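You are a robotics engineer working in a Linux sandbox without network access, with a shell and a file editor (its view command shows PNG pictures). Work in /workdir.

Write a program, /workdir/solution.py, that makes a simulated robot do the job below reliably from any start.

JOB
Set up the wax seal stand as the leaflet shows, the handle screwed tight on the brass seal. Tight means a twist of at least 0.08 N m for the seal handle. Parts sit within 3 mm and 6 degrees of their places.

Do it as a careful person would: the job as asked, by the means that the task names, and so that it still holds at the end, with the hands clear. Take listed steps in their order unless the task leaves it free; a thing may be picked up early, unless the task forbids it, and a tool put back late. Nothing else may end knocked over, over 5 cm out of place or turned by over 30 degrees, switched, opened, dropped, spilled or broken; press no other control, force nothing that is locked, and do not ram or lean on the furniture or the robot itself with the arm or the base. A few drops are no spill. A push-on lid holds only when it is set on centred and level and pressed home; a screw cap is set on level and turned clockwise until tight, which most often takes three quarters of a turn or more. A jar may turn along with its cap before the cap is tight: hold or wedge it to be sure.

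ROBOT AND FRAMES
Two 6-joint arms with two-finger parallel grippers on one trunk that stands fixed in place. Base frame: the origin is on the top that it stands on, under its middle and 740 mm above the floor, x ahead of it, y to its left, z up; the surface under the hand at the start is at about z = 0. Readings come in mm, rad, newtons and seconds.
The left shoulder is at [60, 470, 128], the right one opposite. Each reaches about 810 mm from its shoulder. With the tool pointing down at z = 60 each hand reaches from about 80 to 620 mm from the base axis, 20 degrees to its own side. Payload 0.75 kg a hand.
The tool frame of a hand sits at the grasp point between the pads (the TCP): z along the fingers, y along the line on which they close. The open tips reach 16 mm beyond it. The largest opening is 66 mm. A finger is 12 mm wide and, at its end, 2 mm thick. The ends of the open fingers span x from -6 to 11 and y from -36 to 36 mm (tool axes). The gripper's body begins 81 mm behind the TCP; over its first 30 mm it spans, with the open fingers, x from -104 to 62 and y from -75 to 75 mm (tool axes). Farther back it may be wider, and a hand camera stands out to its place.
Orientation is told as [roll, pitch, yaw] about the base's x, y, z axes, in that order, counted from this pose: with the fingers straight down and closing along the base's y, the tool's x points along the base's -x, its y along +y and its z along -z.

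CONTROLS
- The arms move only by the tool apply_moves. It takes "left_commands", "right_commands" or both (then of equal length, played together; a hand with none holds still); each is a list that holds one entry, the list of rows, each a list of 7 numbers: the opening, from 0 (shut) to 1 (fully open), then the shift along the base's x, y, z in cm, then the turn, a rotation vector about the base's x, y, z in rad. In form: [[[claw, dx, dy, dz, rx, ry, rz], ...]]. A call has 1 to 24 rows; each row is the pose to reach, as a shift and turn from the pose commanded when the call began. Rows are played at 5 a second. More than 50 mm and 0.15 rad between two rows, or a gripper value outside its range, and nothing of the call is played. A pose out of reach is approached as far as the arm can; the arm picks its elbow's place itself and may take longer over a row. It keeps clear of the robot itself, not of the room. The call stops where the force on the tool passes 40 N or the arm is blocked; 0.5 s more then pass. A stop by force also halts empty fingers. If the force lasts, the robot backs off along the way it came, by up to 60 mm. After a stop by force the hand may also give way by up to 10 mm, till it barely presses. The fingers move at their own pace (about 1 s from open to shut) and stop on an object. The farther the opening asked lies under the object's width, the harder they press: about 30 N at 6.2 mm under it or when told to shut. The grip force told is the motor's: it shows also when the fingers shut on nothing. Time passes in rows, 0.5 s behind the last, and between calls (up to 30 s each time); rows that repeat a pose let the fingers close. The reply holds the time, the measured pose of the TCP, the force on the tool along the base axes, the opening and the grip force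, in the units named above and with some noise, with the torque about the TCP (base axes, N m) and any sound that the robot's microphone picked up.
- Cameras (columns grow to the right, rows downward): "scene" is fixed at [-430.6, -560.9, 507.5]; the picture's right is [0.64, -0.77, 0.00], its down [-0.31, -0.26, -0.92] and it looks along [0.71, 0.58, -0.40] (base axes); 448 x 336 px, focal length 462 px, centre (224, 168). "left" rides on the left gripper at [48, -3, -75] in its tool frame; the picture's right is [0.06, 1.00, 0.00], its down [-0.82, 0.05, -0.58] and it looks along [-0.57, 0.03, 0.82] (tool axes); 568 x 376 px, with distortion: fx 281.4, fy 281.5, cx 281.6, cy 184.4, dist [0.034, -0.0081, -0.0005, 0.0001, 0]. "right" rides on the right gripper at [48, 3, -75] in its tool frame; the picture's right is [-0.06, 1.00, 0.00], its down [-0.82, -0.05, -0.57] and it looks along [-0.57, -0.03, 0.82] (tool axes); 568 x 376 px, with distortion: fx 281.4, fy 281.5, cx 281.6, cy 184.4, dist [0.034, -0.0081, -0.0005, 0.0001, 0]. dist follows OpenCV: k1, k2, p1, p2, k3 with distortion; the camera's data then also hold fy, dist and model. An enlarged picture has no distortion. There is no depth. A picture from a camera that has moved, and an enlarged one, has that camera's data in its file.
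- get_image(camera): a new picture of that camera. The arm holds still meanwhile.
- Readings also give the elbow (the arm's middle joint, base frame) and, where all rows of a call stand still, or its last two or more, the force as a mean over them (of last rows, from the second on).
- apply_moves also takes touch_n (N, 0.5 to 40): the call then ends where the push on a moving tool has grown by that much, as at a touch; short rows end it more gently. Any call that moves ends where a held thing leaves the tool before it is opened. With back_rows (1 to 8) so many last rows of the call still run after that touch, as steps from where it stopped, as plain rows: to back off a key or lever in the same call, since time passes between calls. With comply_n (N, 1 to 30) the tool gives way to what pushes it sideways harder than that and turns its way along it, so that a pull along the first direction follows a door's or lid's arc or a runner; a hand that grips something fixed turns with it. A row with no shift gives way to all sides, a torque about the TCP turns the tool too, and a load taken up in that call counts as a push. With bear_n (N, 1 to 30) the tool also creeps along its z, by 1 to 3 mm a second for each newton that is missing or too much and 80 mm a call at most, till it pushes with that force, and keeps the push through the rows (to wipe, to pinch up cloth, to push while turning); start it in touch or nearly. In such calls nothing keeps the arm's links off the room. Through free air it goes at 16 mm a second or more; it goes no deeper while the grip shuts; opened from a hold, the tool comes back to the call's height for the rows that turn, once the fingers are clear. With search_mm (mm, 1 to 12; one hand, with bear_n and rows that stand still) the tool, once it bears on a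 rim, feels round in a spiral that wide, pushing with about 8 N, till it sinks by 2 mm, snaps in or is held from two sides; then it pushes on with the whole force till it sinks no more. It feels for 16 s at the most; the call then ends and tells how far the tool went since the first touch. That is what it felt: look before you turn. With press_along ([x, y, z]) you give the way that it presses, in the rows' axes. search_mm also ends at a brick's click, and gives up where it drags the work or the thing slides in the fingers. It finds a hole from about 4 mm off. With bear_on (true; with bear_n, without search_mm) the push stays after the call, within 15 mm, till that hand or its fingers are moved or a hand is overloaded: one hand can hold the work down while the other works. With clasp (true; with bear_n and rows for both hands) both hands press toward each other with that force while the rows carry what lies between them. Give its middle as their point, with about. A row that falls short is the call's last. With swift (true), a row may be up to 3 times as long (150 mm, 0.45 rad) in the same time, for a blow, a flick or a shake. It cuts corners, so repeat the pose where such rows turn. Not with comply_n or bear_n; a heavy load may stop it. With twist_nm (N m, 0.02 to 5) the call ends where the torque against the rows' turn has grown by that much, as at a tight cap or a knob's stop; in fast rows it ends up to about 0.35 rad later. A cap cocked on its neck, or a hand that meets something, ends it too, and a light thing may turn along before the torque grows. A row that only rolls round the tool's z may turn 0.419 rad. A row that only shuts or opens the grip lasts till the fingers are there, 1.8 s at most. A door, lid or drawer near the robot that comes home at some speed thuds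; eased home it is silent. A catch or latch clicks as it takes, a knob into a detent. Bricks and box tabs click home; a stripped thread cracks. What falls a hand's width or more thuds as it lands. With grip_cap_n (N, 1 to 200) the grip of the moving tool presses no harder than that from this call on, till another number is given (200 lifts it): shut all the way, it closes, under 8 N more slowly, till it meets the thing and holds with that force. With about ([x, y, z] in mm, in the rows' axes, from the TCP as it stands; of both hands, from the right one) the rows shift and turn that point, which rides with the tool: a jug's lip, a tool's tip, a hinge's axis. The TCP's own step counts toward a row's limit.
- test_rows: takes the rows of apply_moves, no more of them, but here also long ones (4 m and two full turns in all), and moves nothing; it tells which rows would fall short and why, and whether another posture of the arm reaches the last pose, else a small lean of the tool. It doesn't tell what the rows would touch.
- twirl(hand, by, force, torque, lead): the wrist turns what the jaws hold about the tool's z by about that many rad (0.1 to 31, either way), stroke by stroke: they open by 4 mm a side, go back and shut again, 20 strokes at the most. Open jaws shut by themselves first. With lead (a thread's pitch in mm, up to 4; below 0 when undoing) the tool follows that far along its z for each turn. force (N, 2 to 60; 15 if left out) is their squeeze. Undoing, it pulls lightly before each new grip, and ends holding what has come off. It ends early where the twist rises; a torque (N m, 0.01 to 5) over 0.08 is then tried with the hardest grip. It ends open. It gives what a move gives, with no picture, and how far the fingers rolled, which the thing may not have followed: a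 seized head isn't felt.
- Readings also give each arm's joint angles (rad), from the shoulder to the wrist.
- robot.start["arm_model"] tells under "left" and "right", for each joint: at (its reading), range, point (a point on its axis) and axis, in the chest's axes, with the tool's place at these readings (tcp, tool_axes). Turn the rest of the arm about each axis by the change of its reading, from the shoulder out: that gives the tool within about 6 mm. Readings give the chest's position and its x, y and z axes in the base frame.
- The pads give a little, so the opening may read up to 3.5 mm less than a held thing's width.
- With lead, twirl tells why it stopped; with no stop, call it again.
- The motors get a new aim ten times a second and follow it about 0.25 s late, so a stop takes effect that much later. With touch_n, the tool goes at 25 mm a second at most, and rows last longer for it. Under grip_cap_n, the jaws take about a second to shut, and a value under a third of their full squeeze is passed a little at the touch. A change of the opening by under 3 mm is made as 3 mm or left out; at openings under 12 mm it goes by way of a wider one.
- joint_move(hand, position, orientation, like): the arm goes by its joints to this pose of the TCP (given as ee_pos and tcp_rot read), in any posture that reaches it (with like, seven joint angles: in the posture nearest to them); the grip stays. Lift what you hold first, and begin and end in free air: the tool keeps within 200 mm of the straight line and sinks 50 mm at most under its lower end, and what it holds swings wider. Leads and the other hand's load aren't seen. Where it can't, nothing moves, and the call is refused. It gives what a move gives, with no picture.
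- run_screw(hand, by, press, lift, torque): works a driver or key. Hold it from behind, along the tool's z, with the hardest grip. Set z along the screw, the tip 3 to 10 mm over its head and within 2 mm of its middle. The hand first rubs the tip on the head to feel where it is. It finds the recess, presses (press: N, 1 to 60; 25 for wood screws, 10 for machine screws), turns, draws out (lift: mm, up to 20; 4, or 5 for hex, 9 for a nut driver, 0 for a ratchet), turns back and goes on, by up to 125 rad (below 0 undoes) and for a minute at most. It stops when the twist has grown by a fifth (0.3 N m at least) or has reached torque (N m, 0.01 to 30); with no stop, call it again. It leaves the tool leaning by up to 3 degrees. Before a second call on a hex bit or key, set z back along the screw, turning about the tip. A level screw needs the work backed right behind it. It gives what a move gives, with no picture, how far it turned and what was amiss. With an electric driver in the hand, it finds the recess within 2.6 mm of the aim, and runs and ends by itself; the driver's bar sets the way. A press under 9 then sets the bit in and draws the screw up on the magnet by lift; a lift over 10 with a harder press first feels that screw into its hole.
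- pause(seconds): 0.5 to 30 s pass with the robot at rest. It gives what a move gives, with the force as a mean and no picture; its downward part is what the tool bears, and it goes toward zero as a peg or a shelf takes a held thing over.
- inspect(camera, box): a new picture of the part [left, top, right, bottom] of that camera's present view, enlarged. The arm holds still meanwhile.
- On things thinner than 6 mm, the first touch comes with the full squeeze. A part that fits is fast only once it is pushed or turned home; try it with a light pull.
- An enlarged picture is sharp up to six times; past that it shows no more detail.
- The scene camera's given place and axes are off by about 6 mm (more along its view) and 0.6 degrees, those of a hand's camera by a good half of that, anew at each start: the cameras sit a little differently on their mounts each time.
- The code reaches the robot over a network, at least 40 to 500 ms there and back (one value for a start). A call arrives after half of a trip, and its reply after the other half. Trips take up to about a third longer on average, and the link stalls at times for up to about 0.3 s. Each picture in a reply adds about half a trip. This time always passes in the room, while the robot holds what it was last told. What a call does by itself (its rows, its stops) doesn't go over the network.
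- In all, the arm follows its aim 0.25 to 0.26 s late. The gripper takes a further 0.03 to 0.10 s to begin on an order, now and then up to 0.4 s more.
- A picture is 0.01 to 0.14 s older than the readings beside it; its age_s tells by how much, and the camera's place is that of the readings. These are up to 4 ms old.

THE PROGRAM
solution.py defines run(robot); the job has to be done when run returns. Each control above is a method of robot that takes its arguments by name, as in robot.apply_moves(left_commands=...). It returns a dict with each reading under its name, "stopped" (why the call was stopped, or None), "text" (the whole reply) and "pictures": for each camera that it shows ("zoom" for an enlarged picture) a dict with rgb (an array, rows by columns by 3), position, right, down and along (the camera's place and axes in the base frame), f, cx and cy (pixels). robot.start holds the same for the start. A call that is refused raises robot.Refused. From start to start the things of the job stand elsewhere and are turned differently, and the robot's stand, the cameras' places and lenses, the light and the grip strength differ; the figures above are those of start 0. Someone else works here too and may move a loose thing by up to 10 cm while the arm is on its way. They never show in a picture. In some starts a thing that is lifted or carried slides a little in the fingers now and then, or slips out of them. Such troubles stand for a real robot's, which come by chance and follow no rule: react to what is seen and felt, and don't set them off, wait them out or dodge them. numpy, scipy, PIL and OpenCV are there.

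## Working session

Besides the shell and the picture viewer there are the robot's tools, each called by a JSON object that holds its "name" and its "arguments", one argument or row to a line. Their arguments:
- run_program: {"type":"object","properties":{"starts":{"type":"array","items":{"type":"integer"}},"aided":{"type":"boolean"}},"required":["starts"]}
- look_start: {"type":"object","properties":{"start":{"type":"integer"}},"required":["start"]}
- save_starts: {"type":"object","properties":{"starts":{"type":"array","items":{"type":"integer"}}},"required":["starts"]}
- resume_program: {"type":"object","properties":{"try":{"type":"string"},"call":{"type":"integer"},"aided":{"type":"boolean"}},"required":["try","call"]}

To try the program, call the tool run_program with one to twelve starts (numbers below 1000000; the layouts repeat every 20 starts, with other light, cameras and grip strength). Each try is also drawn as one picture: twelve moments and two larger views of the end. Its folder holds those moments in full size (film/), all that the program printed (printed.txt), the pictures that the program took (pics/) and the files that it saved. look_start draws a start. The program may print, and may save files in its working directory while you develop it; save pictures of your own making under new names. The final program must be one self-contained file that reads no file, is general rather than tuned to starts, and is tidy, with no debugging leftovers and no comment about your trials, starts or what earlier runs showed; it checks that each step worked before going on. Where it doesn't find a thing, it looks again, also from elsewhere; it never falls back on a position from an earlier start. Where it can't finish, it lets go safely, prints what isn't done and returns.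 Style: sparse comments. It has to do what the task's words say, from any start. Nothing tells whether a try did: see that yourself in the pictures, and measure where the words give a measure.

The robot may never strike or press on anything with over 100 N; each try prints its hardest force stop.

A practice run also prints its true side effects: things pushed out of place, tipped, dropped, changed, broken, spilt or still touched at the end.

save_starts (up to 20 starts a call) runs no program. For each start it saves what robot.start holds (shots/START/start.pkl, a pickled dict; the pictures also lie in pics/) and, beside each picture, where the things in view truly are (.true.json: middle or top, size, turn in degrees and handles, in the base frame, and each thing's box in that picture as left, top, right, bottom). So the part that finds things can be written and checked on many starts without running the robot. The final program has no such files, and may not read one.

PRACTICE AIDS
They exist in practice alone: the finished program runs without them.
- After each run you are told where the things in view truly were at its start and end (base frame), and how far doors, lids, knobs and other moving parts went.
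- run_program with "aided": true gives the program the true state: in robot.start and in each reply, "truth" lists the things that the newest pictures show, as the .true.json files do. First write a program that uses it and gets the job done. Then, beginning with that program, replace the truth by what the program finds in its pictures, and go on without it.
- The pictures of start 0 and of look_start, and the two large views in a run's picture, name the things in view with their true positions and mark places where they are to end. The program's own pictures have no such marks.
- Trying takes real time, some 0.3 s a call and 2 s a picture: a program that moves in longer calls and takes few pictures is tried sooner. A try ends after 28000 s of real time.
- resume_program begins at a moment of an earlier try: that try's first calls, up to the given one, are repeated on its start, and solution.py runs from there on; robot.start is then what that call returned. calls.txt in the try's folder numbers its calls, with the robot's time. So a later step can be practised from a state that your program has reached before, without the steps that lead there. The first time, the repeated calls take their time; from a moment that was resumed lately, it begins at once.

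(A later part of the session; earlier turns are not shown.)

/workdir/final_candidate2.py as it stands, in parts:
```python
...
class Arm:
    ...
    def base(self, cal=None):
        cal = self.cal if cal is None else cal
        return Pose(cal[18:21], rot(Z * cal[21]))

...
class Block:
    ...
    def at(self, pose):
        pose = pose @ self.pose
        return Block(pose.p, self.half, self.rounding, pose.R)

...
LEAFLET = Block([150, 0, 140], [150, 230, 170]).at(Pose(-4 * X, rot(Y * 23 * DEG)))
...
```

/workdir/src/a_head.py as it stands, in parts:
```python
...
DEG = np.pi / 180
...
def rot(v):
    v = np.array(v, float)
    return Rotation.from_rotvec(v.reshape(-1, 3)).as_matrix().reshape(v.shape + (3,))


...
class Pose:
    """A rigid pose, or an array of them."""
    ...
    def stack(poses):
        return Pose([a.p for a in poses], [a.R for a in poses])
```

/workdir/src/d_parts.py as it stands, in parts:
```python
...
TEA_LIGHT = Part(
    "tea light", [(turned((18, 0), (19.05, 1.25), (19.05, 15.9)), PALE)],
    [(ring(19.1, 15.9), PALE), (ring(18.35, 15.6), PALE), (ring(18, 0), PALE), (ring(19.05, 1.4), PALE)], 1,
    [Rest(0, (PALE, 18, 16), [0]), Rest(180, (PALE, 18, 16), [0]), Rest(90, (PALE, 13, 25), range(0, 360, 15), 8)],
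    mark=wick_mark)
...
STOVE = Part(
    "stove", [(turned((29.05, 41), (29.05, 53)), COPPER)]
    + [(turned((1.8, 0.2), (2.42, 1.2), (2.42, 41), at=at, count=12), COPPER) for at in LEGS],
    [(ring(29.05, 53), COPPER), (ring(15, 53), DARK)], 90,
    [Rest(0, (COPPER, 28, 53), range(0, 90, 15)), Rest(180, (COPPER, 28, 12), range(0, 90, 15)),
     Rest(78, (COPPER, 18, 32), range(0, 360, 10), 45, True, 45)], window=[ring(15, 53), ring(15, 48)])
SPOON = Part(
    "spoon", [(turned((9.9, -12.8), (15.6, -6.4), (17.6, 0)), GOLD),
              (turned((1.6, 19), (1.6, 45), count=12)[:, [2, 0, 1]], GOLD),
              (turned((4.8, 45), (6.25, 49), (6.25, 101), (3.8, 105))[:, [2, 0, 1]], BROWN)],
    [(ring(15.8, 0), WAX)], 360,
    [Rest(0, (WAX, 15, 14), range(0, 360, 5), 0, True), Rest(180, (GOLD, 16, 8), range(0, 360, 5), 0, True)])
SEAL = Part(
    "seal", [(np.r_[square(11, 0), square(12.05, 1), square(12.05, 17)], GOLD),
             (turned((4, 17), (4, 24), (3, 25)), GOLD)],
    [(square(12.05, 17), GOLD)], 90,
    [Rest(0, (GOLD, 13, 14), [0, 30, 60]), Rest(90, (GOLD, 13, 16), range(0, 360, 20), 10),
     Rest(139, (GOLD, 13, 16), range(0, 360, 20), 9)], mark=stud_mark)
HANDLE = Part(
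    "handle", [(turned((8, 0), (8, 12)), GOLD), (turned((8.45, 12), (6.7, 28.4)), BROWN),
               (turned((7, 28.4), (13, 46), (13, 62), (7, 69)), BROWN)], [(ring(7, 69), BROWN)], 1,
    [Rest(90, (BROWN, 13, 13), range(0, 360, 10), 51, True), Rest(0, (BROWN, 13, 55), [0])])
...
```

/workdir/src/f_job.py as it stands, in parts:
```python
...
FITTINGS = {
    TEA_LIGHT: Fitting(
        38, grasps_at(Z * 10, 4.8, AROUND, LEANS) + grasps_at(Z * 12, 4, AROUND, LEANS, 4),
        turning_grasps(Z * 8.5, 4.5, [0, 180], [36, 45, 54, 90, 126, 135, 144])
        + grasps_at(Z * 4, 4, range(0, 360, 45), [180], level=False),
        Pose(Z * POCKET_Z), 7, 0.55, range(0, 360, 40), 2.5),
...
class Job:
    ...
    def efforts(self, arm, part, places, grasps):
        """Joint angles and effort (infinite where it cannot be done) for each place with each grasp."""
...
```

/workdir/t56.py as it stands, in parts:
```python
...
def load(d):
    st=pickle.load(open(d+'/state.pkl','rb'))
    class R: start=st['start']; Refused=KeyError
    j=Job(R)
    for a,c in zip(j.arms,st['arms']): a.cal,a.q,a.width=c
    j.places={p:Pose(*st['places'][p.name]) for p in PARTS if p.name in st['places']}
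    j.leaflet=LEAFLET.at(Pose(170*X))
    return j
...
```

```bash
cd /workdir; sed -n 330,700p src/f_job.py; cat src/z_log.py
```

```text
            total = start[..., :count] + fitting.costs[:count] + end + 0.3 * swing
            side, place, grasp = np.unravel_index(total.argmin(), total.shape)
            if total.min() < best[0]:
                last = moves == 1 and not overturned
                best = total.min(), (self.arms[side], fitting.grasps[grasp], places[place], last)
                self.choice = part, (side, 0, grasp)
            if best[0] < 16 * moves or not np.isfinite(start).any():
                break
            if spare is None:
                places = self.spare_places(part, part.on_mat(part.rests))
                q_end, spare = either_arm(places, fitting.grasps)
            onward = (spare[..., :count] + fitting.costs[:count] + end.min(1, keepdims=True)).min((0, 2))
            end = spare + onward[:, None] + 6
        return best[1]

    # Taking parts

    def reach_for(self, part):
        """Brings a hand over the part, measuring it from two sides. Returns the plan for it."""
        for _ in range(7):
            if part not in self.places:
                self.search(part)
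            plan = self.plan(part)
            if not plan and self.rear is REAR and self.places[part].p[0] > 100:
                self.rear = REAR.at(Pose(100 * X))
                plan = self.plan(part)
            arm = plan[0] if plan else self.arms[int(self.places[part].p[1] < 0)]
            if arm.opening < FULL_OPENING:
                check(arm.grip(FULL_OPENING))
            pose = self.places[part]
            middle, sight = pose(part.middle[None])[0], (pose @ plan[1]).R @ -X if plan else X
            yaw = np.arctan2(sight[1], sight[0]) / DEG
            aside = self.aim(arm, middle, 190, yaw + 70, 30)
            if aside and self.notice(arm, aside):
                continue
            if plan:
                self.travel(arm, arm.solve(backed(pose @ plan[1], 45))[0])
            near = arm.fix(arm.look()) if plan else self.aim(arm, middle, 150, yaw - 20, 20)
            if near and self.notice(arm, near):
                continue
            share = 0
            if near:
                views = [near, arm.zoom(near, pose(part.points))] + [aside] * bool(aside and near.fixed)
                self.places[part], share = part.measure(views, pose)
            if share < 0.3:
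                self.search(part, pose.p)
            elif plan and norm(pose.to(self.places[part])[3:]) < 12 * DEG and norm(pose.p - self.places[part].p) < 8:
                return plan
        raise Lost("no way was found to take the %s" % part.name)

    def take(self, arm, part, grasp):
        width, pose = FITTINGS[part].width, self.places[part] @ grasp
        tips = pose(np.concatenate(finger_points(min(width + 9, FULL_OPENING))))
        pose = pose.moved(Z * max((ground_level(tips) + 0.5 - tips[:, 2]).max(), 0))
        check(arm.grip(width + 9))
        for distance in (22, 9, 3, 0):
            check(arm.straight(backed(pose, distance), 10))
        arm.settle(pose, [1.2, 1.2, 0.8])
        self.hold = arm.tool().inv() @ self.places[part]
        self.hold.p[1] -= self.hold(grasp.p[None])[0, 1]
        self.close_on(arm, part, gripped_width(part, grasp))
        self.held, self.carrier = part, arm
        check(arm.straight(arm.tool().moved(Z * 14), 6))
        self.check_hold(arm, True)

    def close_on(self, arm, part, width):
        arm.grip(0)
        if not -5 < arm.width - width < 2.5:
            raise Trouble("the %s was not gripped" % part.name)

    def check_hold(self, arm, first=False):
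        """Measures how the part lies in the fingers, and the stand if that is near."""
        part = self.held
        view = arm.fix(arm.look())
        views = [view, arm.zoom(view, (view.tool @ self.hold)(part.points))]
        hold, share = part.gripped([v.within(view.tool) for v in views], self.hold, first)
        doubt = 0.5 if part is SPOON else 0.36
        if share < doubt:
            swung, better = part.swung(view.within(view.tool), self.hold)
            if better > max(share + 0.2, 0.55) and part.apart(swung, hold) > 8:
                self.hold = swung
                raise Trouble("the %s has swung in the fingers" % part.name)
        if share < doubt - 0.15:
            raise Unseen("the %s is not seen in the hand" % part.name)
        self.hold = hold
        if norm(view.tool.p - self.stand.p) < 160:
            self.measure_stand(view)

    def measure_stand(self, view, wide=5):
        """Checks whether the stand has slid on the mat."""
        view = copy.copy(view)
        view.hidden = view.hidden.copy()
        for part, pose in self.places.items():
            for points, _ in part.pieces:
                view.cover((view.tool @ self.hold if part is self.held else pose)(points), 3)
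        home = STAND_TOP.fit([view], Pose(), [0.4, 0.4, 0.01, 0.001, 0.001, 0.005], 2)
        slid = STAND_TOP.fit([view], self.stand, [3, 3, 0.01, 0.001, 0.001, 0.02], wide)
        stand, share = slid if slid[1] > home[1] + 0.06 else home
        if share > 0.35:
            for part in self.seated:
                self.places[part] = stand @ self.stand.inv() @ self.places[part]
            self.stand = stand

    def let_go(self, arm):
        part = self.held
        self.places[part] = arm.tool() @ self.hold
        self.held = None
        arm.grip(FITTINGS[part].width + 9)
        self.withdraw(arm)

    def withdraw(self, arm):
        for distance in (12, 30):
            arm.give_way(arm.tool().R @ Z * -distance)

    def set_down(self, arm, place):
        self.travel(arm, arm.solve(place.moved(Z * 25) @ self.hold.inv())[0])
        with suppress(Unseen):
            self.check_hold(arm)
        for above in (12, 5, 1, -1.5):
            check(arm.straight(place.moved(Z * above) @ self.hold.inv(), 6))
        part = self.held
        self.let_go(arm)
        self.places[part] = place
        if part is SPOON and abs(place.R[2, 0]) > 0.5:
            self.search(part, place.p)

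    # Seating parts

    def seat(self, arm, goal):
        """Lowers the held part to its goal on the stand, and lets it go once it is seen to be in."""
        part, entry = self.held, FITTINGS[self.held].entry

        def over(height):
            return self.stand @ goal.moved(Z * height) @ self.hold.inv()

        def offset():
            return (arm.tool() @ self.hold).p - (self.stand @ goal).p

        def lowest():
            """The height at which the fingertips reach the stand's top."""
            return max(STAND_Z - over(0)(finger_points(arm.width)[0])[:, 2].min(), 0)

        def lined_up(slack):
            """Sinks in small steps, until it happens to hover right over the seat."""
            for above in (4, 2.5, 1.5, 1):
                pose = over(entry + above)
                if norm(arm.tool().to(pose)[3:]) < 0.5 * DEG:
                    pose = arm.tool().moved(Z * (entry + above) - offset())
                check(arm.straight(pose))
                if offset()[2] < entry + 2.5 and norm(offset()[:2]) < slack:
                    return True
                if offset()[2] < entry + 0.3:
                    return False
            return False

        self.travel(arm, arm.solve(over(entry + 22))[0])
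        self.check_hold(arm)
        check(arm.straight(over(entry + 13), 8))
        for attempt in range(15):
            check(arm.straight(over(entry + 7), 8))
            if attempt % 3 == 0:
                self.check_hold(arm)
            floor = max(entry - 4, lowest())
            if lined_up(FITTINGS[part].slack * (1 + attempt / 20)) or offset()[2] < entry - 1.2:
                check(arm.straight(arm.tool().moved(Z * min(floor - offset()[2], 0)), 2))
                self.check_hold(arm)
                if offset()[2] < (entry + floor) / 2 + 0.3:
                    break
            check(arm.straight(arm.tool().moved(Z * (entry + 10 - offset()[2])), 8))
        else:
            raise Trouble("the %s did not go in" % part.name)
        if part is HANDLE:
            goal = goal.moved(turn=-Z * np.clip(arm.limits[5, 1] - 0.2 - arm.q[5], 0, 0.8))
            check(arm.straight(over(-0.5)))
        elif offset()[2] > lowest() + 1.5:
            check(arm.straight(over(lowest()), 2))
        self.let_go(arm)

    def tighten(self):
        """Screws the handle down stroke by stroke, until the wrist feels it tight."""
        fitting, here = FITTINGS[HANDLE], Pose.stack([self.places[HANDLE]])
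        arm = min(self.arms, key=lambda arm: self.efforts(arm, HANDLE, here, fitting.grasps[:fitting.seating])[1].min())

        def over(height):
            sight = arm.tool().R @ -X
            return Pose(self.places[HANDLE].p + Z * height, facing(np.arctan2(sight[1], sight[0])))

        self.park(self.other(arm))
        check(arm.grip(fitting.width + 12))
        start = arm.solve(over(120))[0]
        self.travel(arm, np.r_[start[:5], -STROKE / 2])
        check(arm.anchor(arm.q))
        check(arm.straight(over(105)))
        self.measure_handle(arm)
        for height in (90, 70, 57):
            check(arm.straight(over(height), 10))
        frictions = [0.04]
        for stroke in range(18):
            to_go = self.measure_handle(arm)
            if stroke > 6 and to_go > THREAD - 0.5:
                del self.seated[HANDLE]
                raise Trouble("the handle's thread did not catch")
            arm.settle(over(57), [0.5, 0.5, 2.5])
            check(arm.bear_down())
            self.close_on(arm, HANDLE, fitting.width)
            if stroke > 1 and to_go > THREAD - 0.5:
                check(arm.straight(arm.tool().moved(-Z)))
            if to_go > 1:
                arm.roll(STROKE, twist_nm=0.25)
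            ceiling = arm.tool().p[2] + 1.5
            while to_go <= 1 and arm.q[5] < STROKE / 2 and arm.tool().p[2] < ceiling and not self.tight:
                check(arm.roll(0.1))
                self.tight = arm.bears_twist(np.mean(frictions) + TIGHT) and to_go < 0.9
            check(arm.grip(fitting.width + 12))
            if self.tight:
                self.seated[HANDLE] = self.seated[HANDLE].moved(-Z * THREAD)
                return check(arm.straight(over(115), 8))
            check(arm.roll(-STROKE / 2 - arm.q[5], 0.35))
            frictions.append(-arm.twist)
        raise Trouble("the handle did not get tight")

    def measure_handle(self, arm):
        """How far the handle, standing on the stud, is still above the seal."""
        view = arm.fix(arm.look())
        views = [view, arm.zoom(view, self.places[HANDLE](HANDLE.points))]
        pose, share = HANDLE.fit(views, self.places[HANDLE], [2, 2, 2, 0.03, 0.03, 0.01], 3, 0.5)
        miss = (self.stand.inv() @ pose).p - self.seated[HANDLE].p
        if share < 0.25 or norm(miss[:2]) > 4 or tilt(pose) > 8 * DEG:
            raise Trouble("the handle does not stand on the seal")
        self.places[HANDLE] = pose
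        return miss[2] + THREAD

    def in_place(self, arm, part, seat, yaws):
        """Whether the part is seen to sit in its seat. In doubt, views from more sides are added."""
        views, sits = [], True
        for yaw in yaws:
            goal = self.stand @ seat
            view = arm.fix(arm.look()) if yaw is None else self.aim(arm, goal(part.middle[None])[0], 170, yaw, 35)
            if view is None:
                continue
            views += [view, arm.zoom(view, goal(part.points))]
            seated = part.fit(views, goal, [0.5, 0.5, 0.5, 0.01, 0.01, 0.02], 2)
            guesses = goal, goal.moved(Z * FITTINGS[part].entry)
            other = best_fit(part.fit(views, guess, [4, 4, 4, 0.15, 0.15, 0.1]) for guess in guesses)
            self.places[part], share = other if other[1] > seated[1] + 0.08 else seated
            if part is SPOON:
                roll, share = spoon_roll([v.within(other[0]) for v in views])
                self.places[part] = other[0] @ roll
            miss = goal.to(self.places[part])
            sits = share * part.marked(views, goal) > 0.33 and norm(miss[:3]) < 2.5 and norm(miss[3:5]) < 3.5 * DEG
            if sits and (share > 0.52 or len(views) > 2):
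                break
            if not sits and yaw is not None and view.fixed:
                self.measure_stand(view, 9)
        return sits

    def review(self):
        """Looks at the topmost seated parts again, and takes those that have moved for loose."""
        for arm, stack in zip(self.arms, ((SPOON, STOVE, TEA_LIGHT), (HANDLE, SEAL))):
            for part in [part for part in stack if part in self.seated]:
                seat = self.stand.inv() @ self.places[part] if part is HANDLE else self.seated[part]
                if self.in_place(arm, part, seat, (0, 70, -70)):
                    break
                del self.seated[part]
                self.tight &= part is not HANDLE

    # The job

    def move(self, part):
        """Seats the part, or puts it down where it can be taken for that."""
        arm, grasp, place, final = self.reach_for(part)
        self.take(arm, part, grasp)
        if not final:
            return self.set_down(arm, place)
        self.seat(arm, place)
        if self.in_place(arm, part, place, (None, 0, 70, -70)):
            self.seated[part] = place

    def put_aside(self, arm):
        """Puts the held part down on the mat: in one of its rests if that can be done, else as it is held."""
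        part = self.held
        arm.give_way(Z * 15)
        as_held = part.dropped(Pose(FREE_MAT, arm.tool().R @ self.hold.R))
        for lying in [part.on_mat(part.rests)] + [[as_held.moved(Z * height)] for height in (0, 6, 15)]:
            places = self.spare_places(part, lying)
            effort = self.efforts(arm, part, places, Pose.stack([self.hold.inv()]))[1][:, 0]
            for k in np.argsort(effort + norm(places.p - arm.tool().p) / 100)[:min(np.isfinite(effort).sum(), 5)]:
                with suppress(Blocked):
                    return self.set_down(arm, places[k])
        raise Trouble("there is no place to put down the %s" % part.name)

    def empty_hands(self):
        """Puts down what is held and frees the fingers. Returns the part that was lost, if any."""
        arm, part = self.carrier, self.held
        if part:
            arm.grip(0)
            if arm.width > gripped_width(part, self.hold.inv()) - 6:
                return self.put_aside(arm)
            self.held = None
            self.places[part] = arm.tool() @ self.hold
            arm.give_way(Z * 25)
            arm.grip(FULL_OPENING)
            return part
        for arm in self.arms:
            if arm.opening < FULL_OPENING:
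                arm.grip(max(arm.opening, arm.width + 9 * (arm.opening == 0)))
                self.withdraw(arm)
        return None

    def undone(self):
        steps = ["the %s is not in its place" % part.name for part in PARTS if part not in self.seated]
        return steps + ["the handle is not screwed tight"] * (not self.tight)

    def work(self):
        setbacks, failed = 0, False
        for _ in range(40):
            try:
                if failed:
                    lost = self.empty_hands()
                    near = lost and self.places.pop(lost).p
                    self.review()
                    if lost:
                        self.search(lost, near)
                    failed = False
                if not self.surveyed:
                    self.survey()
                loose = [part for part in PARTS if part not in self.seated]
                if loose:
                    self.move(loose[0])
                    continue
                if not self.tight:
                    self.tighten()
                self.review()
                if not self.undone():
                    return
            except self.troubles as trouble:
                setbacks, failed = setbacks + (5 if isinstance(trouble, Lost) else 1), True
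                if self.choice:
                    self.failures[self.choice[0]][self.choice[1]] += 1
                if setbacks > 14:
                    raise

    def leave(self):
        with suppress(*self.troubles):
            self.empty_hands()
        for arm in self.arms:
            with suppress(*self.troubles):
                self.park(arm)


def run(robot):
    job = Job(robot)
    try:
        job.work()
    except Exception as trouble:
        print("Stopped: %s." % trouble)
    job.leave()
    print("Not done: %s." % "; ".join(job.undone()) if job.undone() else "Done.")


import sys, pickle, traceback, time as _time
_log = open('log.txt', 'w'); _views = []; _calls = [0]; _job = [None]; _depth = [0]
np.set_printoptions(suppress=True, linewidth=200, precision=2)
def L(*a):
    print('%4d' % _calls[0], ' ' * _depth[0], *a, file=_log, flush=True)
def P(p):
    return None if p is None else '%s %s' % (p.p.round(2), np.degrees(rotvec(p.R)).round(1))
def wrap(cls, name, before=None, after=None):
    f = getattr(cls, name)
    def g(*a, **k):
        if before: L(name, before(*a, **k))
        _depth[0] += 1
        try: r = f(*a, **k)
        except _job[0].troubles as e:
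            L(name, 'TROUBLE', e); raise
        finally: _depth[0] -= 1
        if after:
            t = after(r, *a, **k)
            if t is not None: L(name, '->', t)
        return r
    setattr(cls, name, g)
def _pack(v):
    return v if isinstance(v, dict) else dict(new=True, rgb=v.rgb.astype('u1'), K=v.K, dist=v.dist, p=v.cam.p, R=v.cam.R, tool=(v.tool.p, v.tool.R), width=v.width, grey=v.grey, side=v.side, call=v.call, held=v.held, hold=v.hold and (v.hold.p, v.hold.R), fixed=v.fixed)
def _keep(v, a, box=None):
    _views.append(v); v.side = a.side; v.call = _calls[0]; v.held = _job[0].held and _job[0].held.name; v.hold = _job[0].hold
    if len(_views) > 13: _views[:-1] = [_pack(x) for x in _views[:-1]]
wrap(Arm, 'look', None, _keep)
_look = Arm.look
def _look2(a, box=None):
    q = a.q.copy(); t = a.tool(); v = _look(a, box)
    if np.abs(q - a.q).max() > .001: L('   crept', np.degrees(a.q - q), t.to(a.tool())[:3])
    return v
Arm.look = _look2
_fix = Arm.fix
def _fix2(a, v):
    t = a.tool(); r = _fix(a, v)
    if v.fixed and norm(t.p - a.tool().p) > .7: L('   refix', t.to(a.tool()) * [1, 1, 1, 57, 57, 57], 'resid', a.fixes[-1][1].to(v.cam) * [1, 1, 1, 57, 57, 57], 'sd', np.sqrt(np.diag(a.fixes[-1][2]))[:3])
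    return r
Arm.fix = _fix2
_follow0 = Arm.follow
def _follow1(a, path, *x, **k):
    q = a.q.copy(); lag = a.lag.copy(); r = _follow0(a, path, *x, **k)
    if VERB: L('      q', a.q, 'want', np.degrees(path[-1] - q), 'err', np.degrees(a.q - path[-1]), 'lag0', np.degrees(lag), 'play', np.degrees(a.play))
    return r
Arm.follow = _follow1
VERB = 0
wrap(Arm, 'fix', None, lambda r, a, v: None if v.fixed else 'NOT FIXED')
wrap(Arm, 'straight', None, lambda r, a, pose, *x, **k: 'err %s F %s %s' % (pose.to(a.tool())[:3], a.force, r or ''))
wrap(Arm, 'grip', None, lambda r, a, o, **k: '%s %.1f' % (o, a.width))
wrap(Arm, 'find_fingers', None, lambda r, a, v: '%s %s base %s grey %s' % (r, a.cal[12:15], a.cal[18:21], a.grey))
wrap(Part, 'find', None, lambda r, p, v, *a: '%s %s %.2f' % (p.name, P(r[0]), r[1]) if r[1] > .3 else None)
_fit = Part.follow
def _follow(p, views, guess, sd=LOOSE, *a, **k):
    r = _fit(p, views, guess, sd, *a, **k)
    if len(views) > 1 and not a and sd is LOOSE: L('follow', p.name, len(views), P(r[0]), 'moved', guess.to(r[0]) * [1, 1, 1, 57, 57, 57], '%.2f' % r[1])
    return r
Part.follow = _follow
def _part(j, a):
    return '%s part %s stand %s' % (j.held.name, P(a.tool() @ j.hold), P(j.stand))
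wrap(Job, 'check_hold', None, lambda r, j, a, *x, **k: _part(j, a))
wrap(Job, 'plan', None, lambda r, j, p, *a, **k: r and '%s %s grasp %s lean %.0f goal %s %s' % (p.name, r[0].side, P(j.places[p] @ r[1]), np.degrees(angle((j.places[p] @ r[1]).R[:, 2], -Z)), P(r[2]), r[3]))
wrap(Job, 'in_place', None, lambda r, j, a, p, g, y: '%s %s miss %s' % (r, p.name, (j.stand @ g).to(j.places[p]) * [1, 1, 1, 57, 57, 57]))
_f2 = Shape.fit
def _fit2(p, views, guess, sd, *a, **k):
    r = _f2(p, views, guess, sd, *a, **k)
    if isinstance(p, Part) and sys._getframe(1).f_code.co_name in ('in_place', 'measure_handle'): L('   fit', p.name, 'moved', guess.to(r[0]) * [1, 1, 1, 57, 57, 57], '%.2f' % r[1])
    return r
Shape.fit = _fit2
wrap(Job, 'measure_handle', None, lambda r, j, a: '%.2f %s tool %s' % (r, P(j.places[HANDLE]), a.tool().p))
wrap(Arm, 'bears_twist', None, lambda r, a, least: '%s least %.3f twist %.2f q5 %.2f' % (r, least, a.twist, a.q[5]) if a.twist > .12 or r else None)
wrap(Arm, 'roll', None, lambda r, a, t, *x, **k: 'z %.1f twist %.2f q5 %.2f' % (a.tool().p[2], a.twist, a.q[5]))
wrap(Arm, 'bear_down', None, lambda r, a: '%s F %s' % (a.tool().p, a.force))
wrap(Part, 'measure', None, lambda r, p, v, g: '%s %s tilt %.0f %.2f' % (p.name, P(r[0]), np.degrees(tilt(r[0])), r[1]))
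_sr = spoon_roll
def spoon_roll(views):
    r = _sr(views); L('   roll %.1f %.2f' % (rotvec(r[0].R)[0] / DEG, r[1])); return r
wrap(Part, 'gripped', None, lambda r, p, v, g, f: '%s%s %s %.2f' % (p.name, '*' * f, g.to(r[0]) * [1, 1, 1, 57, 57, 57], r[1]))
_st = stove_turn
def stove_turn(views):
    r = _st(views)
    if abs(rotvec(r.R)[2]) > .01: L('   STOVE TURN %.0f' % (rotvec(r.R)[2] / DEG))
    return r
_fl = find_leaflet
def find_leaflet(views):
    r = _fl(views); L('leaflet', r is REAR or P(r.pose @ LEAFLET.pose.inv())); return r
wrap(Part, 'swung', None, lambda r, p, v, g: 'SWUNG %s %s %.2f' % (p.name, g.to(r[0]) * [1, 1, 1, 57, 57, 57], r[1]))
wrap(Job, 'measure_stand', None, lambda r, j, v, *a: P(j.stand) if a else None)
wrap(Job, 'notice', None, lambda r, j, a, v: r or None)
for _n in 'survey search reach_for take seat let_go tighten empty_hands review set_down move leave'.split():
    if hasattr(Job, _n): wrap(Job, _n, lambda j, *a, **k: ' '.join(getattr(x, 'name', getattr(x, 'side', '')) for x in a))
class _Spy:
    def __init__(s, r): s._r = r; s.start = r.start; s.Refused = r.Refused
    def __getattr__(s, n):
        def f(**k):
            _calls[0] += 1
            r = getattr(s._r, n)(**k)
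            extra = {a: b for a, b in k.items() if 'commands' not in a and a not in ('camera', 'box')}
            if r.get('stopped') or 'ound' in r.get('text', ''): L('CALL', n, extra, r.get('stopped'), '|', ' '.join(l for l in r['text'].splitlines() if not l.startswith(('left_', 'right_', 'chest', 'time_s', 'left joints', 'right joints')))[:700])
            return r
        return f
def BEFORE(job): pass
def run(robot):
    job = _job[0] = Job(_Spy(robot)); t0 = _time.process_time()
    try: BEFORE(job); job.work()
    except Exception as e:
        traceback.print_exc(file=_log); print('EXC', repr(e))
    try: job.leave()
    except Exception as e:
        traceback.print_exc(file=_log); print('EXC2', repr(e))
    if job.undone(): print(job.undone())
    L('UNDONE', job.undone())
    L('end cpu %.0f' % (_time.process_time() - t0), {p.name: P(q) for p, q in job.places.items()})
    pickle.dump(dict(arms=[(a.cal, a.q, a.width) for a in job.arms], start={k: v for k, v in robot.start.items() if k != 'pictures'} | dict(pictures={s: robot.start['pictures'].get(s) for s in ('left', 'right')}), places={p.name: (q.p, q.R) for p, q in job.places.items()}, seated=[p.name for p in job.seated], held=job.held and job.held.name), open('state.pkl', 'wb'))
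    pickle.dump([_pack(v) for v in _views], open('views.pkl', 'wb'))
    import resource; L('rss', resource.getrusage(resource.RUSAGE_SELF).ru_maxrss // 1024)
```

```bash
cd /workdir; cat t56.py t59.py t18.py tr.sh ev.sh; ls -d runs/066*; grep -n "" runs/066_start258/log.txt | sed -n 1,140p | cut -c1-220
```

```text
from t18 import *
def load(d):
    st=pickle.load(open(d+'/state.pkl','rb'))
    class R: start=st['start']; Refused=KeyError
    j=Job(R)
    for a,c in zip(j.arms,st['arms']): a.cal,a.q,a.width=c
    j.places={p:Pose(*st['places'][p.name]) for p in PARTS if p.name in st['places']}
    j.leaflet=LEAFLET.at(Pose(170*X))
    return j
if __name__=='__main__':
    j=load('runs/065_start218'); a=j.arms[0]; print(a.q,a.tool().p,list(p.name for p in j.places)); j.seated={STOVE:0}
    a.width=21.6
    for w in j.ways_out(a,a.q,j.airspace(a),None): print(w[0][:,2],w[1])
    print(j.route(a,a.q,a.parked()) is not None)
    f=FITTINGS[SPOON]; j.places[SPOON]=Pose([-81.35,156.81,22.21],rot(np.array([-.3,3.5,.9])*DEG))
    q0,e0=j.efforts(a,SPOON,Pose.stack([j.places[SPOON]]),f.grasps[:f.seating]); q1,e1=j.efforts(a,SPOON,f.goals,f.grasps[:f.seating])
    for k in range(11): print(k*6-30,q0[0,k,2].round(2),e0[0,k].round(1),q1[0,k,2].round(2),e1[0,k].round(1),f.costs[k].round(1))
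from t18 import *
from PIL import Image
V=pickle.load(open(sys.argv[1]+'/views.pkl','rb')); ims=[]
for d in V:
    if int(sys.argv[2])<=d['call']<=int(sys.argv[3]) and d['K'][0,0]<400:
        v=mk(d,1); im=d['rgb'].copy()
        for u in v.project(STAND_TOP.outline(v,Pose(),400)[0]): cv2.circle(im,tuple(int(round(x)) for x in u),1,(0,255,0),-1)
        im=cv2.resize(im,(426,282),interpolation=cv2.INTER_AREA); cv2.putText(im,'%d %s'%(d['call'],d['side']),(4,14),0,.5,(0,255,0),1); ims.append(im)
while len(ims)%3: ims.append(ims[0]*0)
Image.fromarray(np.vstack([np.hstack(ims[i:i+3]) for i in range(0,len(ims),3)])).save('m.png')
import sys,glob,pickle,numpy as np
from solution import *
np.set_printoptions(suppress=True,precision=2,linewidth=160)
def mk(d,margin=9):
    v=View.__new__(View); v.rgb=d['rgb'].astype(np.float32); v.h,v.w=v.rgb.shape[:2]; v.K=d['K']; v.f=v.K[0,0]; v.dist=d['dist']; v.cam=Pose(d['p'],d['R']); v.hidden=np.zeros((v.h,v.w),np.uint8); v.fixed=d['fixed']; v.frame=Pose(); v.grey=d['grey']; v.tool=Pose(*d['tool']); v.width=d['width']
    for piece in finger_points(v.width,FINGER[:6]): v.cover(v.tool(piece),int(margin*v.f/90))
    return v
if __name__=='__main__':
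  for r in sorted(glob.glob('runs/03[3-9]_*/views.pkl'))+glob.glob('runs/045_start189/views.pkl'):
    V=pickle.load(open(r,'rb')); out=[]
    for side in ('left','right'):
        own=[d for d in V if d['side']==side]
        if not own: continue
        for d in own[:1 if '189' not in r else 5]:
            v=mk(d); v.cam=Pose(v.cam.p,v.cam.R); 
            if d is own[0] and '189' not in r: v.cam=v.cam.moved([200,0,0])
            v.grey=first_cast(v); fix=fix_on_mat(v,True,True); off=None
            if fix: v.cam=fix[0]; off=stand_offset(v)
            late=own[min(6,len(own)-1)]['grey']
            out.append('%s %s %s dcast %.2f'%(side[0],bool(fix),off is not None,np.log(v.grey[0]/v.grey[2]/late[0]*late[2])))
    if '189' in r or any('False' in o or abs(float(o.split()[-1]))>.06 for o in out): print(r[5:17],out)
#!/bin/sh
for d in runs/$1_*; do echo "== $d: $(grep -E 'TROUBLE|CALL|in_place -> False|search [a-z]+( light)? $' $d/log.txt | grep -vE 'move TROUBLE|joint_move|pause|twist_nm' | sed 's/  */ /g; s/CALL apply_moves {} stopped in row [0-9]* //' | cut -c1-${2:-75} | head -${3:-8} | tr '\n' '|')"; done
#!/bin/sh
for d in "$@"; do echo "=== $d"; grep -aE 'TOPPL|TROUBLE|measure ->|in_place|search [a-z]+( light)? $|CALL|set_down|  seat ' $d/log.txt | grep -vE 'move TROUBLE|joint_move|pause|twist_nm' | sed 's/  */ /g; s/\[ /[/g; s/CALL apply_moves {} stopped in row [0-9]* //; s/\] \[.*\] tilt/]/; s/measure -> //; s/in_place -> True \([a-z ]*\) miss.*/OK \1/; s/^ //' | cut -c1-90 | tr '\n' '|'; echo; done
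runs/066_start150
runs/066_start160
runs/066_start163
runs/066_start168
runs/066_start191
runs/066_start198
runs/066_start218
runs/066_start238
runs/066_start258
runs/066_start278
1:   0  survey 
2:  10       refix [ 1.25  2.47  0.4  -0.09  0.02  0.03] resid [-0.09 -0.41  0.16  0.08 -0.01  0.01] sd [0.93 0.99 0.5 ]
3:  13       refix [-0.82 -0.74  2.34 -0.06 -0.06  0.27] resid [-0.47  0.06 -0.39 -0.01 -0.11 -0.01] sd [0.96 1.15 0.78]
4:  17       refix [ 0.96  0.44  0.11 -0.3  -0.16  0.09] resid [ 0.   -0.03 -0.12 -0.01 -0.01 -0.01] sd [0.49 0.63 0.39]
5:  20   find_fingers -> True [-0.82 -2.5  -0.51] base [-299.7    73.86   -0.51] grey [1.07 1.01 0.92]
6:  24       refix [ 0.84  1.3   0.24  0.16 -0.08 -0.05] resid [-0.82 -1.85 -0.84  0.38 -0.19  0.03] sd [0.99 1.3  0.55]
7:  28       refix [-0.02 -0.99 -0.74  0.13 -0.2   0.02] resid [-0.6   0.25  0.31 -0.05 -0.13 -0.  ] sd [2.16 0.7  0.55]
8:  31       refix [ 1.21  0.13 -0.85 -0.28  0.3  -0.1 ] resid [-0.34  1.14 -0.19 -0.21 -0.07 -0.04] sd [0.39 0.6  0.25]
9:  34       refix [ 0.13 -0.74  1.51  0.09 -0.18  0.05] resid [ 0.82 -0.07 -0.15  0.03  0.15 -0.01] sd [0.42 0.45 0.18]
10:  34   find_fingers -> True [2.58 1.31 0.05] base [-291.43   75.66   -0.16] grey [1.03 1.01 0.96]
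11:  34   leaflet [186. -60.   0.] [0. 0. 0.]
12:  34   find -> tea light [127.04 202.41   7.97] [ 0.   0.  -7.5] 0.70
13:  34   find -> stove [ 121.65 -215.76    7.75] [ 0.   0.  62.8] 0.69
14:  34   find -> spoon [-81.62 156.49  21.56] [4.2 4.2 0.4] 0.72
15:  34   find -> seal [  -4.1  -169.91    7.99] [-0.  -0.   3.7] 0.77
16:  34   find -> handle [ -31.16 -313.34    8.22] [ 34.2  79.1 -37.5] 0.61
17:  34  move tea light
18:  34   reach_for tea light
19:  34    plan -> tea light left grasp [121.82 203.1   28.31] [177.9 -11.6  18.7] lean 12 goal [ 0.  0. 23.] [  0.   0. -40.] True
20:  38        refix [-0.34  0.42 -0.67  0.13  0.08 -0.04] resid [-0.71  0.47  0.05 -0.12 -0.19  0.1 ] sd [0.31 0.31 0.35]
21:  38     find -> tea light [127.26 201.85   9.1 ] [-3.   1.1  2.4] 0.67
22:  38     find -> seal [-64.6    7.96  12.59] [ 14.2  10.7 -22.7] 0.32
23:  38     find -> handle [-38.75 177.18  15.94] [ 7.8 83.9 -8.9] 0.35
24:  41     find -> tea light [127.36 202.26   8.01] [0.  0.  1.1] 0.56
25:  42     follow tea light 3 [127.58 202.26   7.99] [-0.  -0.   0.2] moved [ 0.54 -0.15  0.01 -0.02 -0.01  7.68] 0.79
26:  42    measure -> tea light [127.58 202.26   7.99] [-0.  -0.   0.2] tilt 0 0.79
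27:  42   take left tea light 
28:  43    grip -> 47 47.0
29:  44    straight -> err [-0.25  1.09  2.28] F [-9.3  9.6  0.6] 
30:  45    straight -> err [-0.42 -1.05  2.08] F [-7.1  5.6  2.8] 
31:  46    straight -> err [0.99 0.16 0.05] F [ 0.8 -2.8  5.2] 
32:  47    straight -> err [-0.45 -0.05 -0.75] F [ 1.1 -2.7  6.1] 
33:  48    grip -> 0 36.3
34:  49    straight -> err [-0.8   0.26 -5.43] F [-0.2  0.2 -7.6] 
35:  51     gripped -> tea light* [-0.95 -0.25 -0.26  1.88 -2.    0.75] 0.56
36:  51    check_hold -> tea light part [125.72 203.31  15.56] [ 2.8  2.7 -0.1] stand [0. 0. 0.] [0. 0. 0.]
37:  51   seat left 
38:  54         refix [-0.01 -0.42  0.67 -0.12 -0.08  0.02] resid [ 0.23  0.01 -0.03  0.03  0.08 -0.01] sd [0.18 0.11 0.05]
39:  55     gripped -> tea light [ 0.71  0.5  -1.06 -2.2  -0.97 -0.18] 0.48
40:  55    check_hold -> tea light part [-0.29 -1.52 56.56] [ -2.3   1.9 -40.5] stand [ 0.17  0.28 -0.  ] [ 0. -0. -0.]
41:  56    straight -> err [ 2.45  1.24 -2.52] F [ 2.3 -3.8  4.8] 
42:  57    straight -> err [0.32 0.3  0.19] F [ 2.  -1.2  3.9] 
43:  59     gripped -> tea light [ 0.02  0.02 -0.17 -0.04 -0.34 -0.15] 0.58
44:  59    check_hold -> tea light part [ 0.47  0.49 37.28] [  0.2   0.3 -40.1] stand [ 0.17  0.3  -0.  ] [ 0. -0. -0.]
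45:  60    straight -> err [-0.65 -0.37 -0.09] F [ 1.1 -3.4  5. ] 
46:  61    straight -> err [-0.59  0.24 -2.27] F [ 2.9 -8.4  6.4] 
47:  62    straight -> err [ 1.47  0.19 -1.55] F [ 1.3 -4.4 -3.8] 
48:  63    straight -> err [-0.25 -0.22 -0.34] F [  8.9 -20.8  -1.1] 
49:  64    straight -> err [-0.36  0.9  -3.17] F [  4.7 -14.    1.9] 
50:  65    straight -> err [-0.32 -0.06  2.83] F [-6.  15.5 -2.5] 
51:  66    straight -> err [-0.31  0.09  0.51] F [ 3.  -9.5  3.4] 
52:  67    straight -> err [ 0.19 -0.41  3.69] F [ 1. -4.  8.] 
53:  69     gripped -> tea light [0.28 0.12 3.5  0.03 3.29 0.04] 0.62
54:  69    check_hold -> tea light part [ 0.91 -0.75 28.39] [ -1.2  -3.2 -40.2] stand [ 0.2   0.05 -0.  ] [0.  0.  0.1]
55:  70    straight -> err [ 0.22 -0.26  1.29] F [-8.4 21.3 -2.2] 
56:  70    let_go left
57:  71     grip -> 47 47.5
58:  72     straight -> err [-0.36 -1.33 -3.66] F [ 10.4 -24.2  -0.6] 
59:  73     straight -> err [-1.95  0.26 -3.  ] F [ 0.9 -0.8 -7.1] 
60:  75       fit tea light moved [ 0.16 -0.12  0.08  0.03  0.02  0.04] 0.57
61:  75   in_place -> True tea light miss [ 0.16 -0.12  0.08  0.03  0.02  0.04]
62:  75  move stove
63:  75   reach_for stove
64:  75    plan -> stove right grasp [ 119.   -214.39   53.75] [174.9 -42.3  -0. ] lean 0 goal [ 0.  0. 23.] [ 0.  0. 90.] True
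65:  81     find -> handle [ -28.56 -309.91   10.73] [ 38.6  81.1 -40.1] 0.58
66:  82      follow handle 2 [ -30.74 -312.31    8.3 ] [ 35.5  79.2 -38.2] moved [-2.18 -2.4  -2.43 -1.85 -1.96  2.9 ] 0.68
67:  82     measure -> handle [ -30.74 -312.31    8.3 ] [ 35.5  79.2 -38.2] tilt 85 0.68
68:  87     find -> handle [ -26.67 -311.08    9.3 ] [ 39.1  78.9 -42.6] 0.30
69:  88     follow stove 3 [ 122.44 -215.45    7.88] [ 0.1  0.  62.8] moved [ 0.78  0.32  0.13  0.03  0.03 -0.03] 0.64
70:  88    measure -> stove [ 122.44 -215.45    7.88] [ 0.1  0.  62.8] tilt 0 0.64
71:  88   take right stove 
72:  89    grip -> 67 66.0
73:  90    straight -> err [-0.08 -0.44  2.59] F [1.  1.6 5.5] 
74:  91    straight -> err [-1.69 -0.17 -1.5 ] F [1.2 0.5 5.1] 
75:  92    straight -> err [-0.09  0.11 -0.1 ] F [-10.6  -6.3   2. ] 
76:  93    straight -> err [0.4  1.12 0.81] F [1.3 1.1 6.2] 
77:  94    straight -> err [-0.   -0.38 -0.29] F [1.2 1.  2.2] 
78:  95    grip -> 0 55.5
79:  96    straight -> err [-0.48 -1.09 -2.19] F [ 1.1  1.3 -9.5] 
80:  98     gripped -> stove* [-0.54  0.13  0.46 -0.11 -0.29 -0.31] 0.68
81:  98    check_hold -> stove part [ 121.11 -217.25   19.28] [ 0.   0.6 63. ] stand [ 0.2   0.05 -0.  ] [0.  0.  0.1]
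82:  98   seat right 
83: 102     gripped -> stove [ 0.03 -0.03  0.06  0.09  0.1  -0.3 ] 0.69
84: 102    check_hold -> stove part [ 0.92 -1.22 48.98] [ 0.   0.1 90.1] stand [0.25 0.22 0.  ] [ 0.  0. -0.]
85: 103    straight -> err [0.35 0.77 0.37] F [1.8 2.2 4.9] 
86: 104    straight -> err [ 0.34  0.47 -0.1 ] F [0.7 2.6 5.1] 
87: 106     gripped -> stove [-0.03  0.01  0.01  0.01  0.01 -0.13] 0.71
88: 106    check_hold -> stove part [ 0.53  0.63 36.91] [-0.2 -0.1 90.3] stand [ 0.24  0.25 -0.  ] [ 0. -0. -0.]
89: 107    straight -> err [-0.21 -0.22 -0.17] F [2.5 2.9 4.4] 
90: 108    straight -> err [ 0.29 -1.11  0.13] F [-0.1  0.6  3.5] 
91: 109    straight -> err [-0.22 -0.16 -1.25] F [ -7.3 -13.1  -1.7] 
92: 110    straight -> err [-0.29  0.48 -0.95] F [3.5 3.2 4.4] 
93: 112     gripped -> stove [-0.03  0.   -0.03  0.01  0.    0.29] 0.71
94: 112    check_hold -> stove part [-0.51  0.25 25.14] [-0.1  0.2 90.1] stand [ 0.23  0.36 -0.  ] [0. 0. 0.]
95: 113    straight -> err [-0.93 -0.25  0.14] F [1.4 1.8 8. ] 
96: 113    let_go right
97: 114     grip -> 67 65.6
98: 115     straight -> err [ 1.58 -0.29  0.78] F [-0.4 -1.6 -7.5] 
99: 116     straight -> err [-0.02  0.32 -1.24] F [ 0.3 -0.1 -8.5] 
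100: 118       fit stove moved [-0.86 -0.32 -0.08  0.    0.22  0.13] 0.76
101: 118   in_place -> True stove miss [-0.86 -0.32 -0.08  0.    0.22  0.13]
102: 118  move spoon
103: 118   reach_for spoon
104: 118    plan -> spoon right grasp [-31.07 156.37  26.44] [-174.6    0.4  -21.1] lean 14 goal [ 0.   0.  82.3] [ 0.  0. 90.] True
105: 121     find -> seal [18.61 87.16 30.  ] [-0.  0. 90.] 0.62
106: 122      follow seal 2 [18.4  86.93 30.  ] [ 0. -0. 90.] moved [-0.21 -0.23  0.    0.02  0.   -0.  ] 0.26
107: 122     measure -> seal [ 7.51 90.31 50.23] [  0.5 122.9 -20.3] tilt 122 0.55
108: 122    notice -> True
109: 122    plan -> spoon right grasp [-31.07 156.37  26.44] [-174.6    0.4  -21.1] lean 14 goal [ 0.   0.  82.3] [ 0.  0. 90.] True
110: 123        refix [-0.07  1.01  0.53  0.11 -0.09  0.03] resid [ 0.05 -0.52 -0.05  0.07  0.01 -0.02] sd [0.12 0.15 0.07]
111: 123     find -> seal [18.64 87.07 30.  ] [ 0.  -0.  89.9] 0.66
112: 126     find -> seal [ 9.57 76.9  30.  ] [-0.  -0.  96.3] 0.41
113: 126     find -> handle [ 58.44 164.85  19.97] [ 125.5    1.8 -128.3] 0.33
114: 127     follow spoon 3 [-81.83 156.59  21.5 ] [-0.9  4.2  0.6] moved [-0.22  0.1  -0.06 -4.99  0.01  0.35] 0.88
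115: 127    measure -> spoon [-81.83 156.59  21.5 ] [-0.9  4.2  0.6] tilt 4 0.88
116: 127   take right spoon 
117: 128    grip -> 21.5 21.7
118: 129    straight -> err [-0.31  1.3   3.16] F [ -6.8 -29.6  -3.5] 
119: 130    straight -> err [ 1.2  -0.52  0.6 ] F [0.5 5.  5.4] 
120: 131    straight -> err [ 0.84 -1.69 -2.52] F [-2.7 -7.5  3.1] 
121: 132    straight -> err [-0.06  0.94 -0.57] F [ 8.2 27.2 -1. ] 
122: 133    grip -> 0 11.6
123: 134    straight -> err [-0.63 -0.85 -3.17] F [ 0.2  0.9 -7.5] 
124: 136         roll -2.6 0.82
125: 136     gripped -> spoon* [ 0.01 -0.14 -0.41 -3.39 -0.02 -0.84] 0.82
126: 136    check_hold -> spoon part [-82.31 156.26  33.24] [-4.9  4.5  0.9] stand [ 0.23  0.36 -0.  ] [0. 0. 0.]
127: 136   seat right 
128: 142         roll -3.0 0.86
129: 142     gripped -> spoon [-0.4  -0.21  1.38 -2.95  1.39 -0.81] 0.86
130: 142    check_hold -> spoon part [ -0.35   1.78 112.32] [-1.6 -3.2 90. ] stand [ 0.23  0.36 -0.  ] [0. 0. 0.]
131: 143    straight -> err [-0.2  -1.26 -0.74] F [-10.3 -15.1  -3.3] 
132: 144    straight -> err [-0.01 -1.28  0.06] F [1.  0.1 4.2] 
133: 146         roll -2.1 0.87
134: 146     gripped -> spoon [-0.06 -0.09 -0.01 -2.08 -0.12 -0.58] 0.87
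135: 146    check_hold -> spoon part [  0.27  -1.16 100.34] [-2.1 -1.8 90. ] stand [ 0.23  0.36 -0.  ] [0. 0. 0.]
136: 147    straight -> err [1.7  0.18 0.82] F [-10.9 -12.8  -3.3] 
137: 148    straight -> err [ 1.06 -0.61 -0.11] F [ 8.7 10.4  5.7] 
138: 149    straight -> err [ 0.84 -0.6   0.84] F [-1.9 -4.3  1.1] 
139: 150    straight -> err [1.09 0.51 1.22] F [ 8.   5.2 12.9] 
140: 151    straight -> err [-3.73  1.58  0.11] F [ 0.7 -1.2 -8.4] 
```

```bash
cd /workdir; cat > t60.py <<'E'
from t56 import *
j=load('runs/066_start258'); j.leaflet=LEAFLET.at(Pose([186,-60,0]))
j.places={TEA_LIGHT:Pose(Z*23),STOVE:Pose(Z*23,rot(Z*90*DEG)),SPOON:Pose([-81.83,156.59,21.5],rot(np.array([-.9,4.2,.6])*DEG)),SEAL:Pose([-4.1,-169.9,8]),HANDLE:Pose([-30.74,-312.31,8.3],rot(np.array([35.5,79.2,-38.2])*DEG))}
j.seated={TEA_LIGHT:0,STOVE:0}; j.stand=Pose()
f=FITTINGS[SPOON]
for a in j.arms:
    print(a.side,a.base().p)
    q0,e0=j.efforts(a,SPOON,Pose.stack([j.places[SPOON]]),f.grasps[:f.seating]); q1,e1=j.efforts(a,SPOON,f.goals,f.grasps[:f.seating])
    for k in range(22): print(k%11*6-30,q0[0,k].round(2),e0[0,k].round(1),q1[0,k].round(2),e1[0,k].round(1),f.costs[k].round(1),(0.3*np.abs(q0[0,k]-q1[0,k]).sum()).round(1))
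E
python3 t60.py; sed -n 1,400p runs/066_start258/calls.txt | sed -n 134,143p | cut -c1-1500
```

```text
left [-300.53   72.69   -0.82]
-30 [ 0.85  0.68  1.35  0.48  1.54 -2.37] inf [ 1.01  0.41  1.55  0.42  0.79 -0.76] 2.7 6.2 0.9
-24 [ 0.88  0.62  1.42  0.42  1.45 -2.35] inf [ 1.03  0.45  1.45  0.3   0.92 -0.65] 2.5 4.0 0.8
-18 [ 0.92  0.57  1.48  0.36  1.36 -2.31] 8.2 [ 1.05  0.51  1.33  0.21  1.06 -0.57] 2.5 2.2 0.8
-12 [ 0.95  0.52  1.54  0.28  1.27 -2.26] 3.3 [ 1.07  0.57  1.2   0.14  1.2  -0.51] 2.7 1.0 0.7
-6 [ 0.99  0.48  1.59  0.2   1.18 -2.19] 2.5 [ 1.09  0.65  1.06  0.08  1.36 -0.46] 3.5 0.2 0.8
0 [ 1.03  0.44  1.65  0.11  1.1  -2.12] 1.9 [ 1.11  0.74  0.9   0.03  1.53 -0.44] 7.4 0.0 1.0
6 [ 1.07  0.41  1.7   0.01  1.03 -2.02] 1.5 [0. 0. 0. 0. 0. 0.] inf 0.2 1.9
12 [ 1.12  0.39  1.74 -0.11  0.96 -1.91] 1.6 [0. 0. 0. 0. 0. 0.] inf 1.0 1.9
18 [ 1.17  0.37  1.79 -0.24  0.92 -1.78] 1.7 [0. 0. 0. 0. 0. 0.] inf 2.2 1.9
24 [ 1.22  0.36  1.83 -0.39  0.88 -1.63] 1.8 [0. 0. 0. 0. 0. 0.] inf 4.0 1.9
30 [ 1.26  0.36  1.86 -0.54  0.87 -1.47] 2.0 [0. 0. 0. 0. 0. 0.] inf 6.2 1.9
-30 [ 0.86  0.66  1.38  0.49  1.53 -2.37] inf [ 1.01  0.43  1.52  0.41  0.79 -0.75] 2.1 7.2 0.9
-24 [ 0.89  0.61  1.44  0.43  1.44 -2.34] inf [ 1.04  0.47  1.42  0.29  0.93 -0.64] 1.9 5.0 0.8
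-18 [ 0.93  0.56  1.5   0.36  1.35 -2.3 ] 6.5 [ 1.06  0.53  1.3   0.21  1.07 -0.56] 2.1 3.2 0.8
-12 [ 0.96  0.51  1.55  0.29  1.26 -2.25] 3.1 [ 1.08  0.59  1.17  0.14  1.22 -0.5 ] 2.4 2.0 0.8
-6 [ 1.    0.47  1.61  0.21  1.17 -2.18] 2.2 [ 1.1   0.67  1.02  0.08  1.38 -0.46] 3.7 1.2 0.9
0 [ 1.04  0.43  1.66  0.11  1.09 -2.1 ] 1.6 [ 1.12  0.77  0.84  0.03  1.55 -0.43] 11.5 1.0 1.0
6 [ 1.09  0.4   1.71  0.01  1.02 -2.01] 1.4 [0. 0. 0. 0. 0. 0.] inf 1.2 1.9
12 [ 1.13  0.38  1.75 -0.11  0.96 -1.89] 1.5 [0. 0. 0. 0. 0. 0.] inf 2.0 1.9
18 [ 1.18  0.36  1.8  -0.25  0.92 -1.76] 1.6 [0. 0. 0. 0. 0. 0.] inf 3.2 1.9
24 [ 1.23  0.36  1.84 -0.39  0.89 -1.61] 1.7 [0. 0. 0. 0. 0. 0.] inf 5.0 1.9
30 [ 1.28  0.36  1.87 -0.54  0.87 -1.46] 1.9 [0. 0. 0. 0. 0. 0.] inf 7.2 1.9
right [-291.44   75.3     0.35]
-30 [0. 0. 0. 0. 0. 0.] inf [0. 0. 0. 0. 0. 0.] inf 6.2 0.0
-24 [0. 0. 0. 0. 0. 0.] inf [0. 0. 0. 0. 0. 0.] inf 4.0 0.0
-18 [0. 0. 0. 0. 0. 0.] inf [0. 0. 0. 0. 0. 0.] inf 2.2 0.0
-12 [0. 0. 0. 0. 0. 0.] inf [ 1.13  0.73  0.92 -0.09  1.66  2.75] 11.1 1.0 2.2
-6 [0. 0. 0. 0. 0. 0.] inf [ 1.11  0.64  1.07 -0.05  1.5   2.73] 3.9 0.2 2.1
0 [0. 0. 0. 0. 0. 0.] inf [1.09 0.56 1.21 0.   1.36 2.71] 2.6 0.0 2.1
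6 [0. 0. 0. 0. 0. 0.] inf [1.07 0.49 1.33 0.05 1.21 2.67] 2.2 0.2 2.0
12 [ 1.27  0.98  0.66 -0.14  1.45 -1.83] 136.4 [1.05 0.43 1.44 0.12 1.07 2.62] 2.0 1.0 2.0
18 [ 1.3   0.94  0.75 -0.24  1.38 -1.77] 16.0 [1.03 0.38 1.54 0.2  0.94 2.55] 1.9 2.2 2.0
24 [ 1.34  0.91  0.83 -0.35  1.33 -1.7 ] 8.1 [1.   0.33 1.64 0.3  0.81 2.45] 1.9 4.0 2.1
30 [ 1.37  0.9   0.88 -0.46  1.28 -1.62] 5.8 [0.98 0.3  1.73 0.45 0.69 2.31] 2.0 6.2 2.2
-30 [0. 0. 0. 0. 0. 0.] inf [0. 0. 0. 0. 0. 0.] inf 7.2 0.0
-24 [0. 0. 0. 0. 0. 0.] inf [0. 0. 0. 0. 0. 0.] inf 5.0 0.0
-18 [0. 0. 0. 0. 0. 0.] inf [0. 0. 0. 0. 0. 0.] inf 3.2 0.0
-12 [0. 0. 0. 0. 0. 0.] inf [ 1.13  0.7   0.97 -0.09  1.64  2.74] 7.0 2.0 2.2
-6 [0. 0. 0. 0. 0. 0.] inf [ 1.11  0.61  1.11 -0.05  1.49  2.73] 3.1 1.2 2.1
0 [0. 0. 0. 0. 0. 0.] inf [1.09 0.54 1.24 0.   1.34 2.71] 2.2 1.0 2.1
6 [0. 0. 0. 0. 0. 0.] inf [1.07 0.47 1.36 0.05 1.2  2.67] 1.9 1.2 2.0
12 [ 1.28  0.96  0.69 -0.14  1.44 -1.82] 58.4 [1.04 0.41 1.47 0.12 1.06 2.61] 1.7 2.0 2.0
18 [ 1.31  0.93  0.77 -0.24  1.38 -1.76] 13.1 [1.02 0.36 1.57 0.2  0.93 2.54] 1.6 3.2 2.1
24 [ 1.35  0.9   0.84 -0.35  1.32 -1.69] 7.3 [1.   0.32 1.66 0.31 0.8  2.44] 1.6 5.0 2.1
30 [ 1.38  0.89  0.9  -0.46  1.28 -1.61] 5.4 [0.97 0.29 1.75 0.45 0.69 2.3 ] 1.7 7.2 2.2
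134 225.3 s apply_moves
135 225.4 s get_image
136 225.7 s inspect
137 230.6 s apply_moves
138 236.2 s apply_moves
139 239.8 s apply_moves
140 240.9 s apply_moves
141 240.9 s get_image
142 241.2 s inspect
143 243.1 s apply_moves
```

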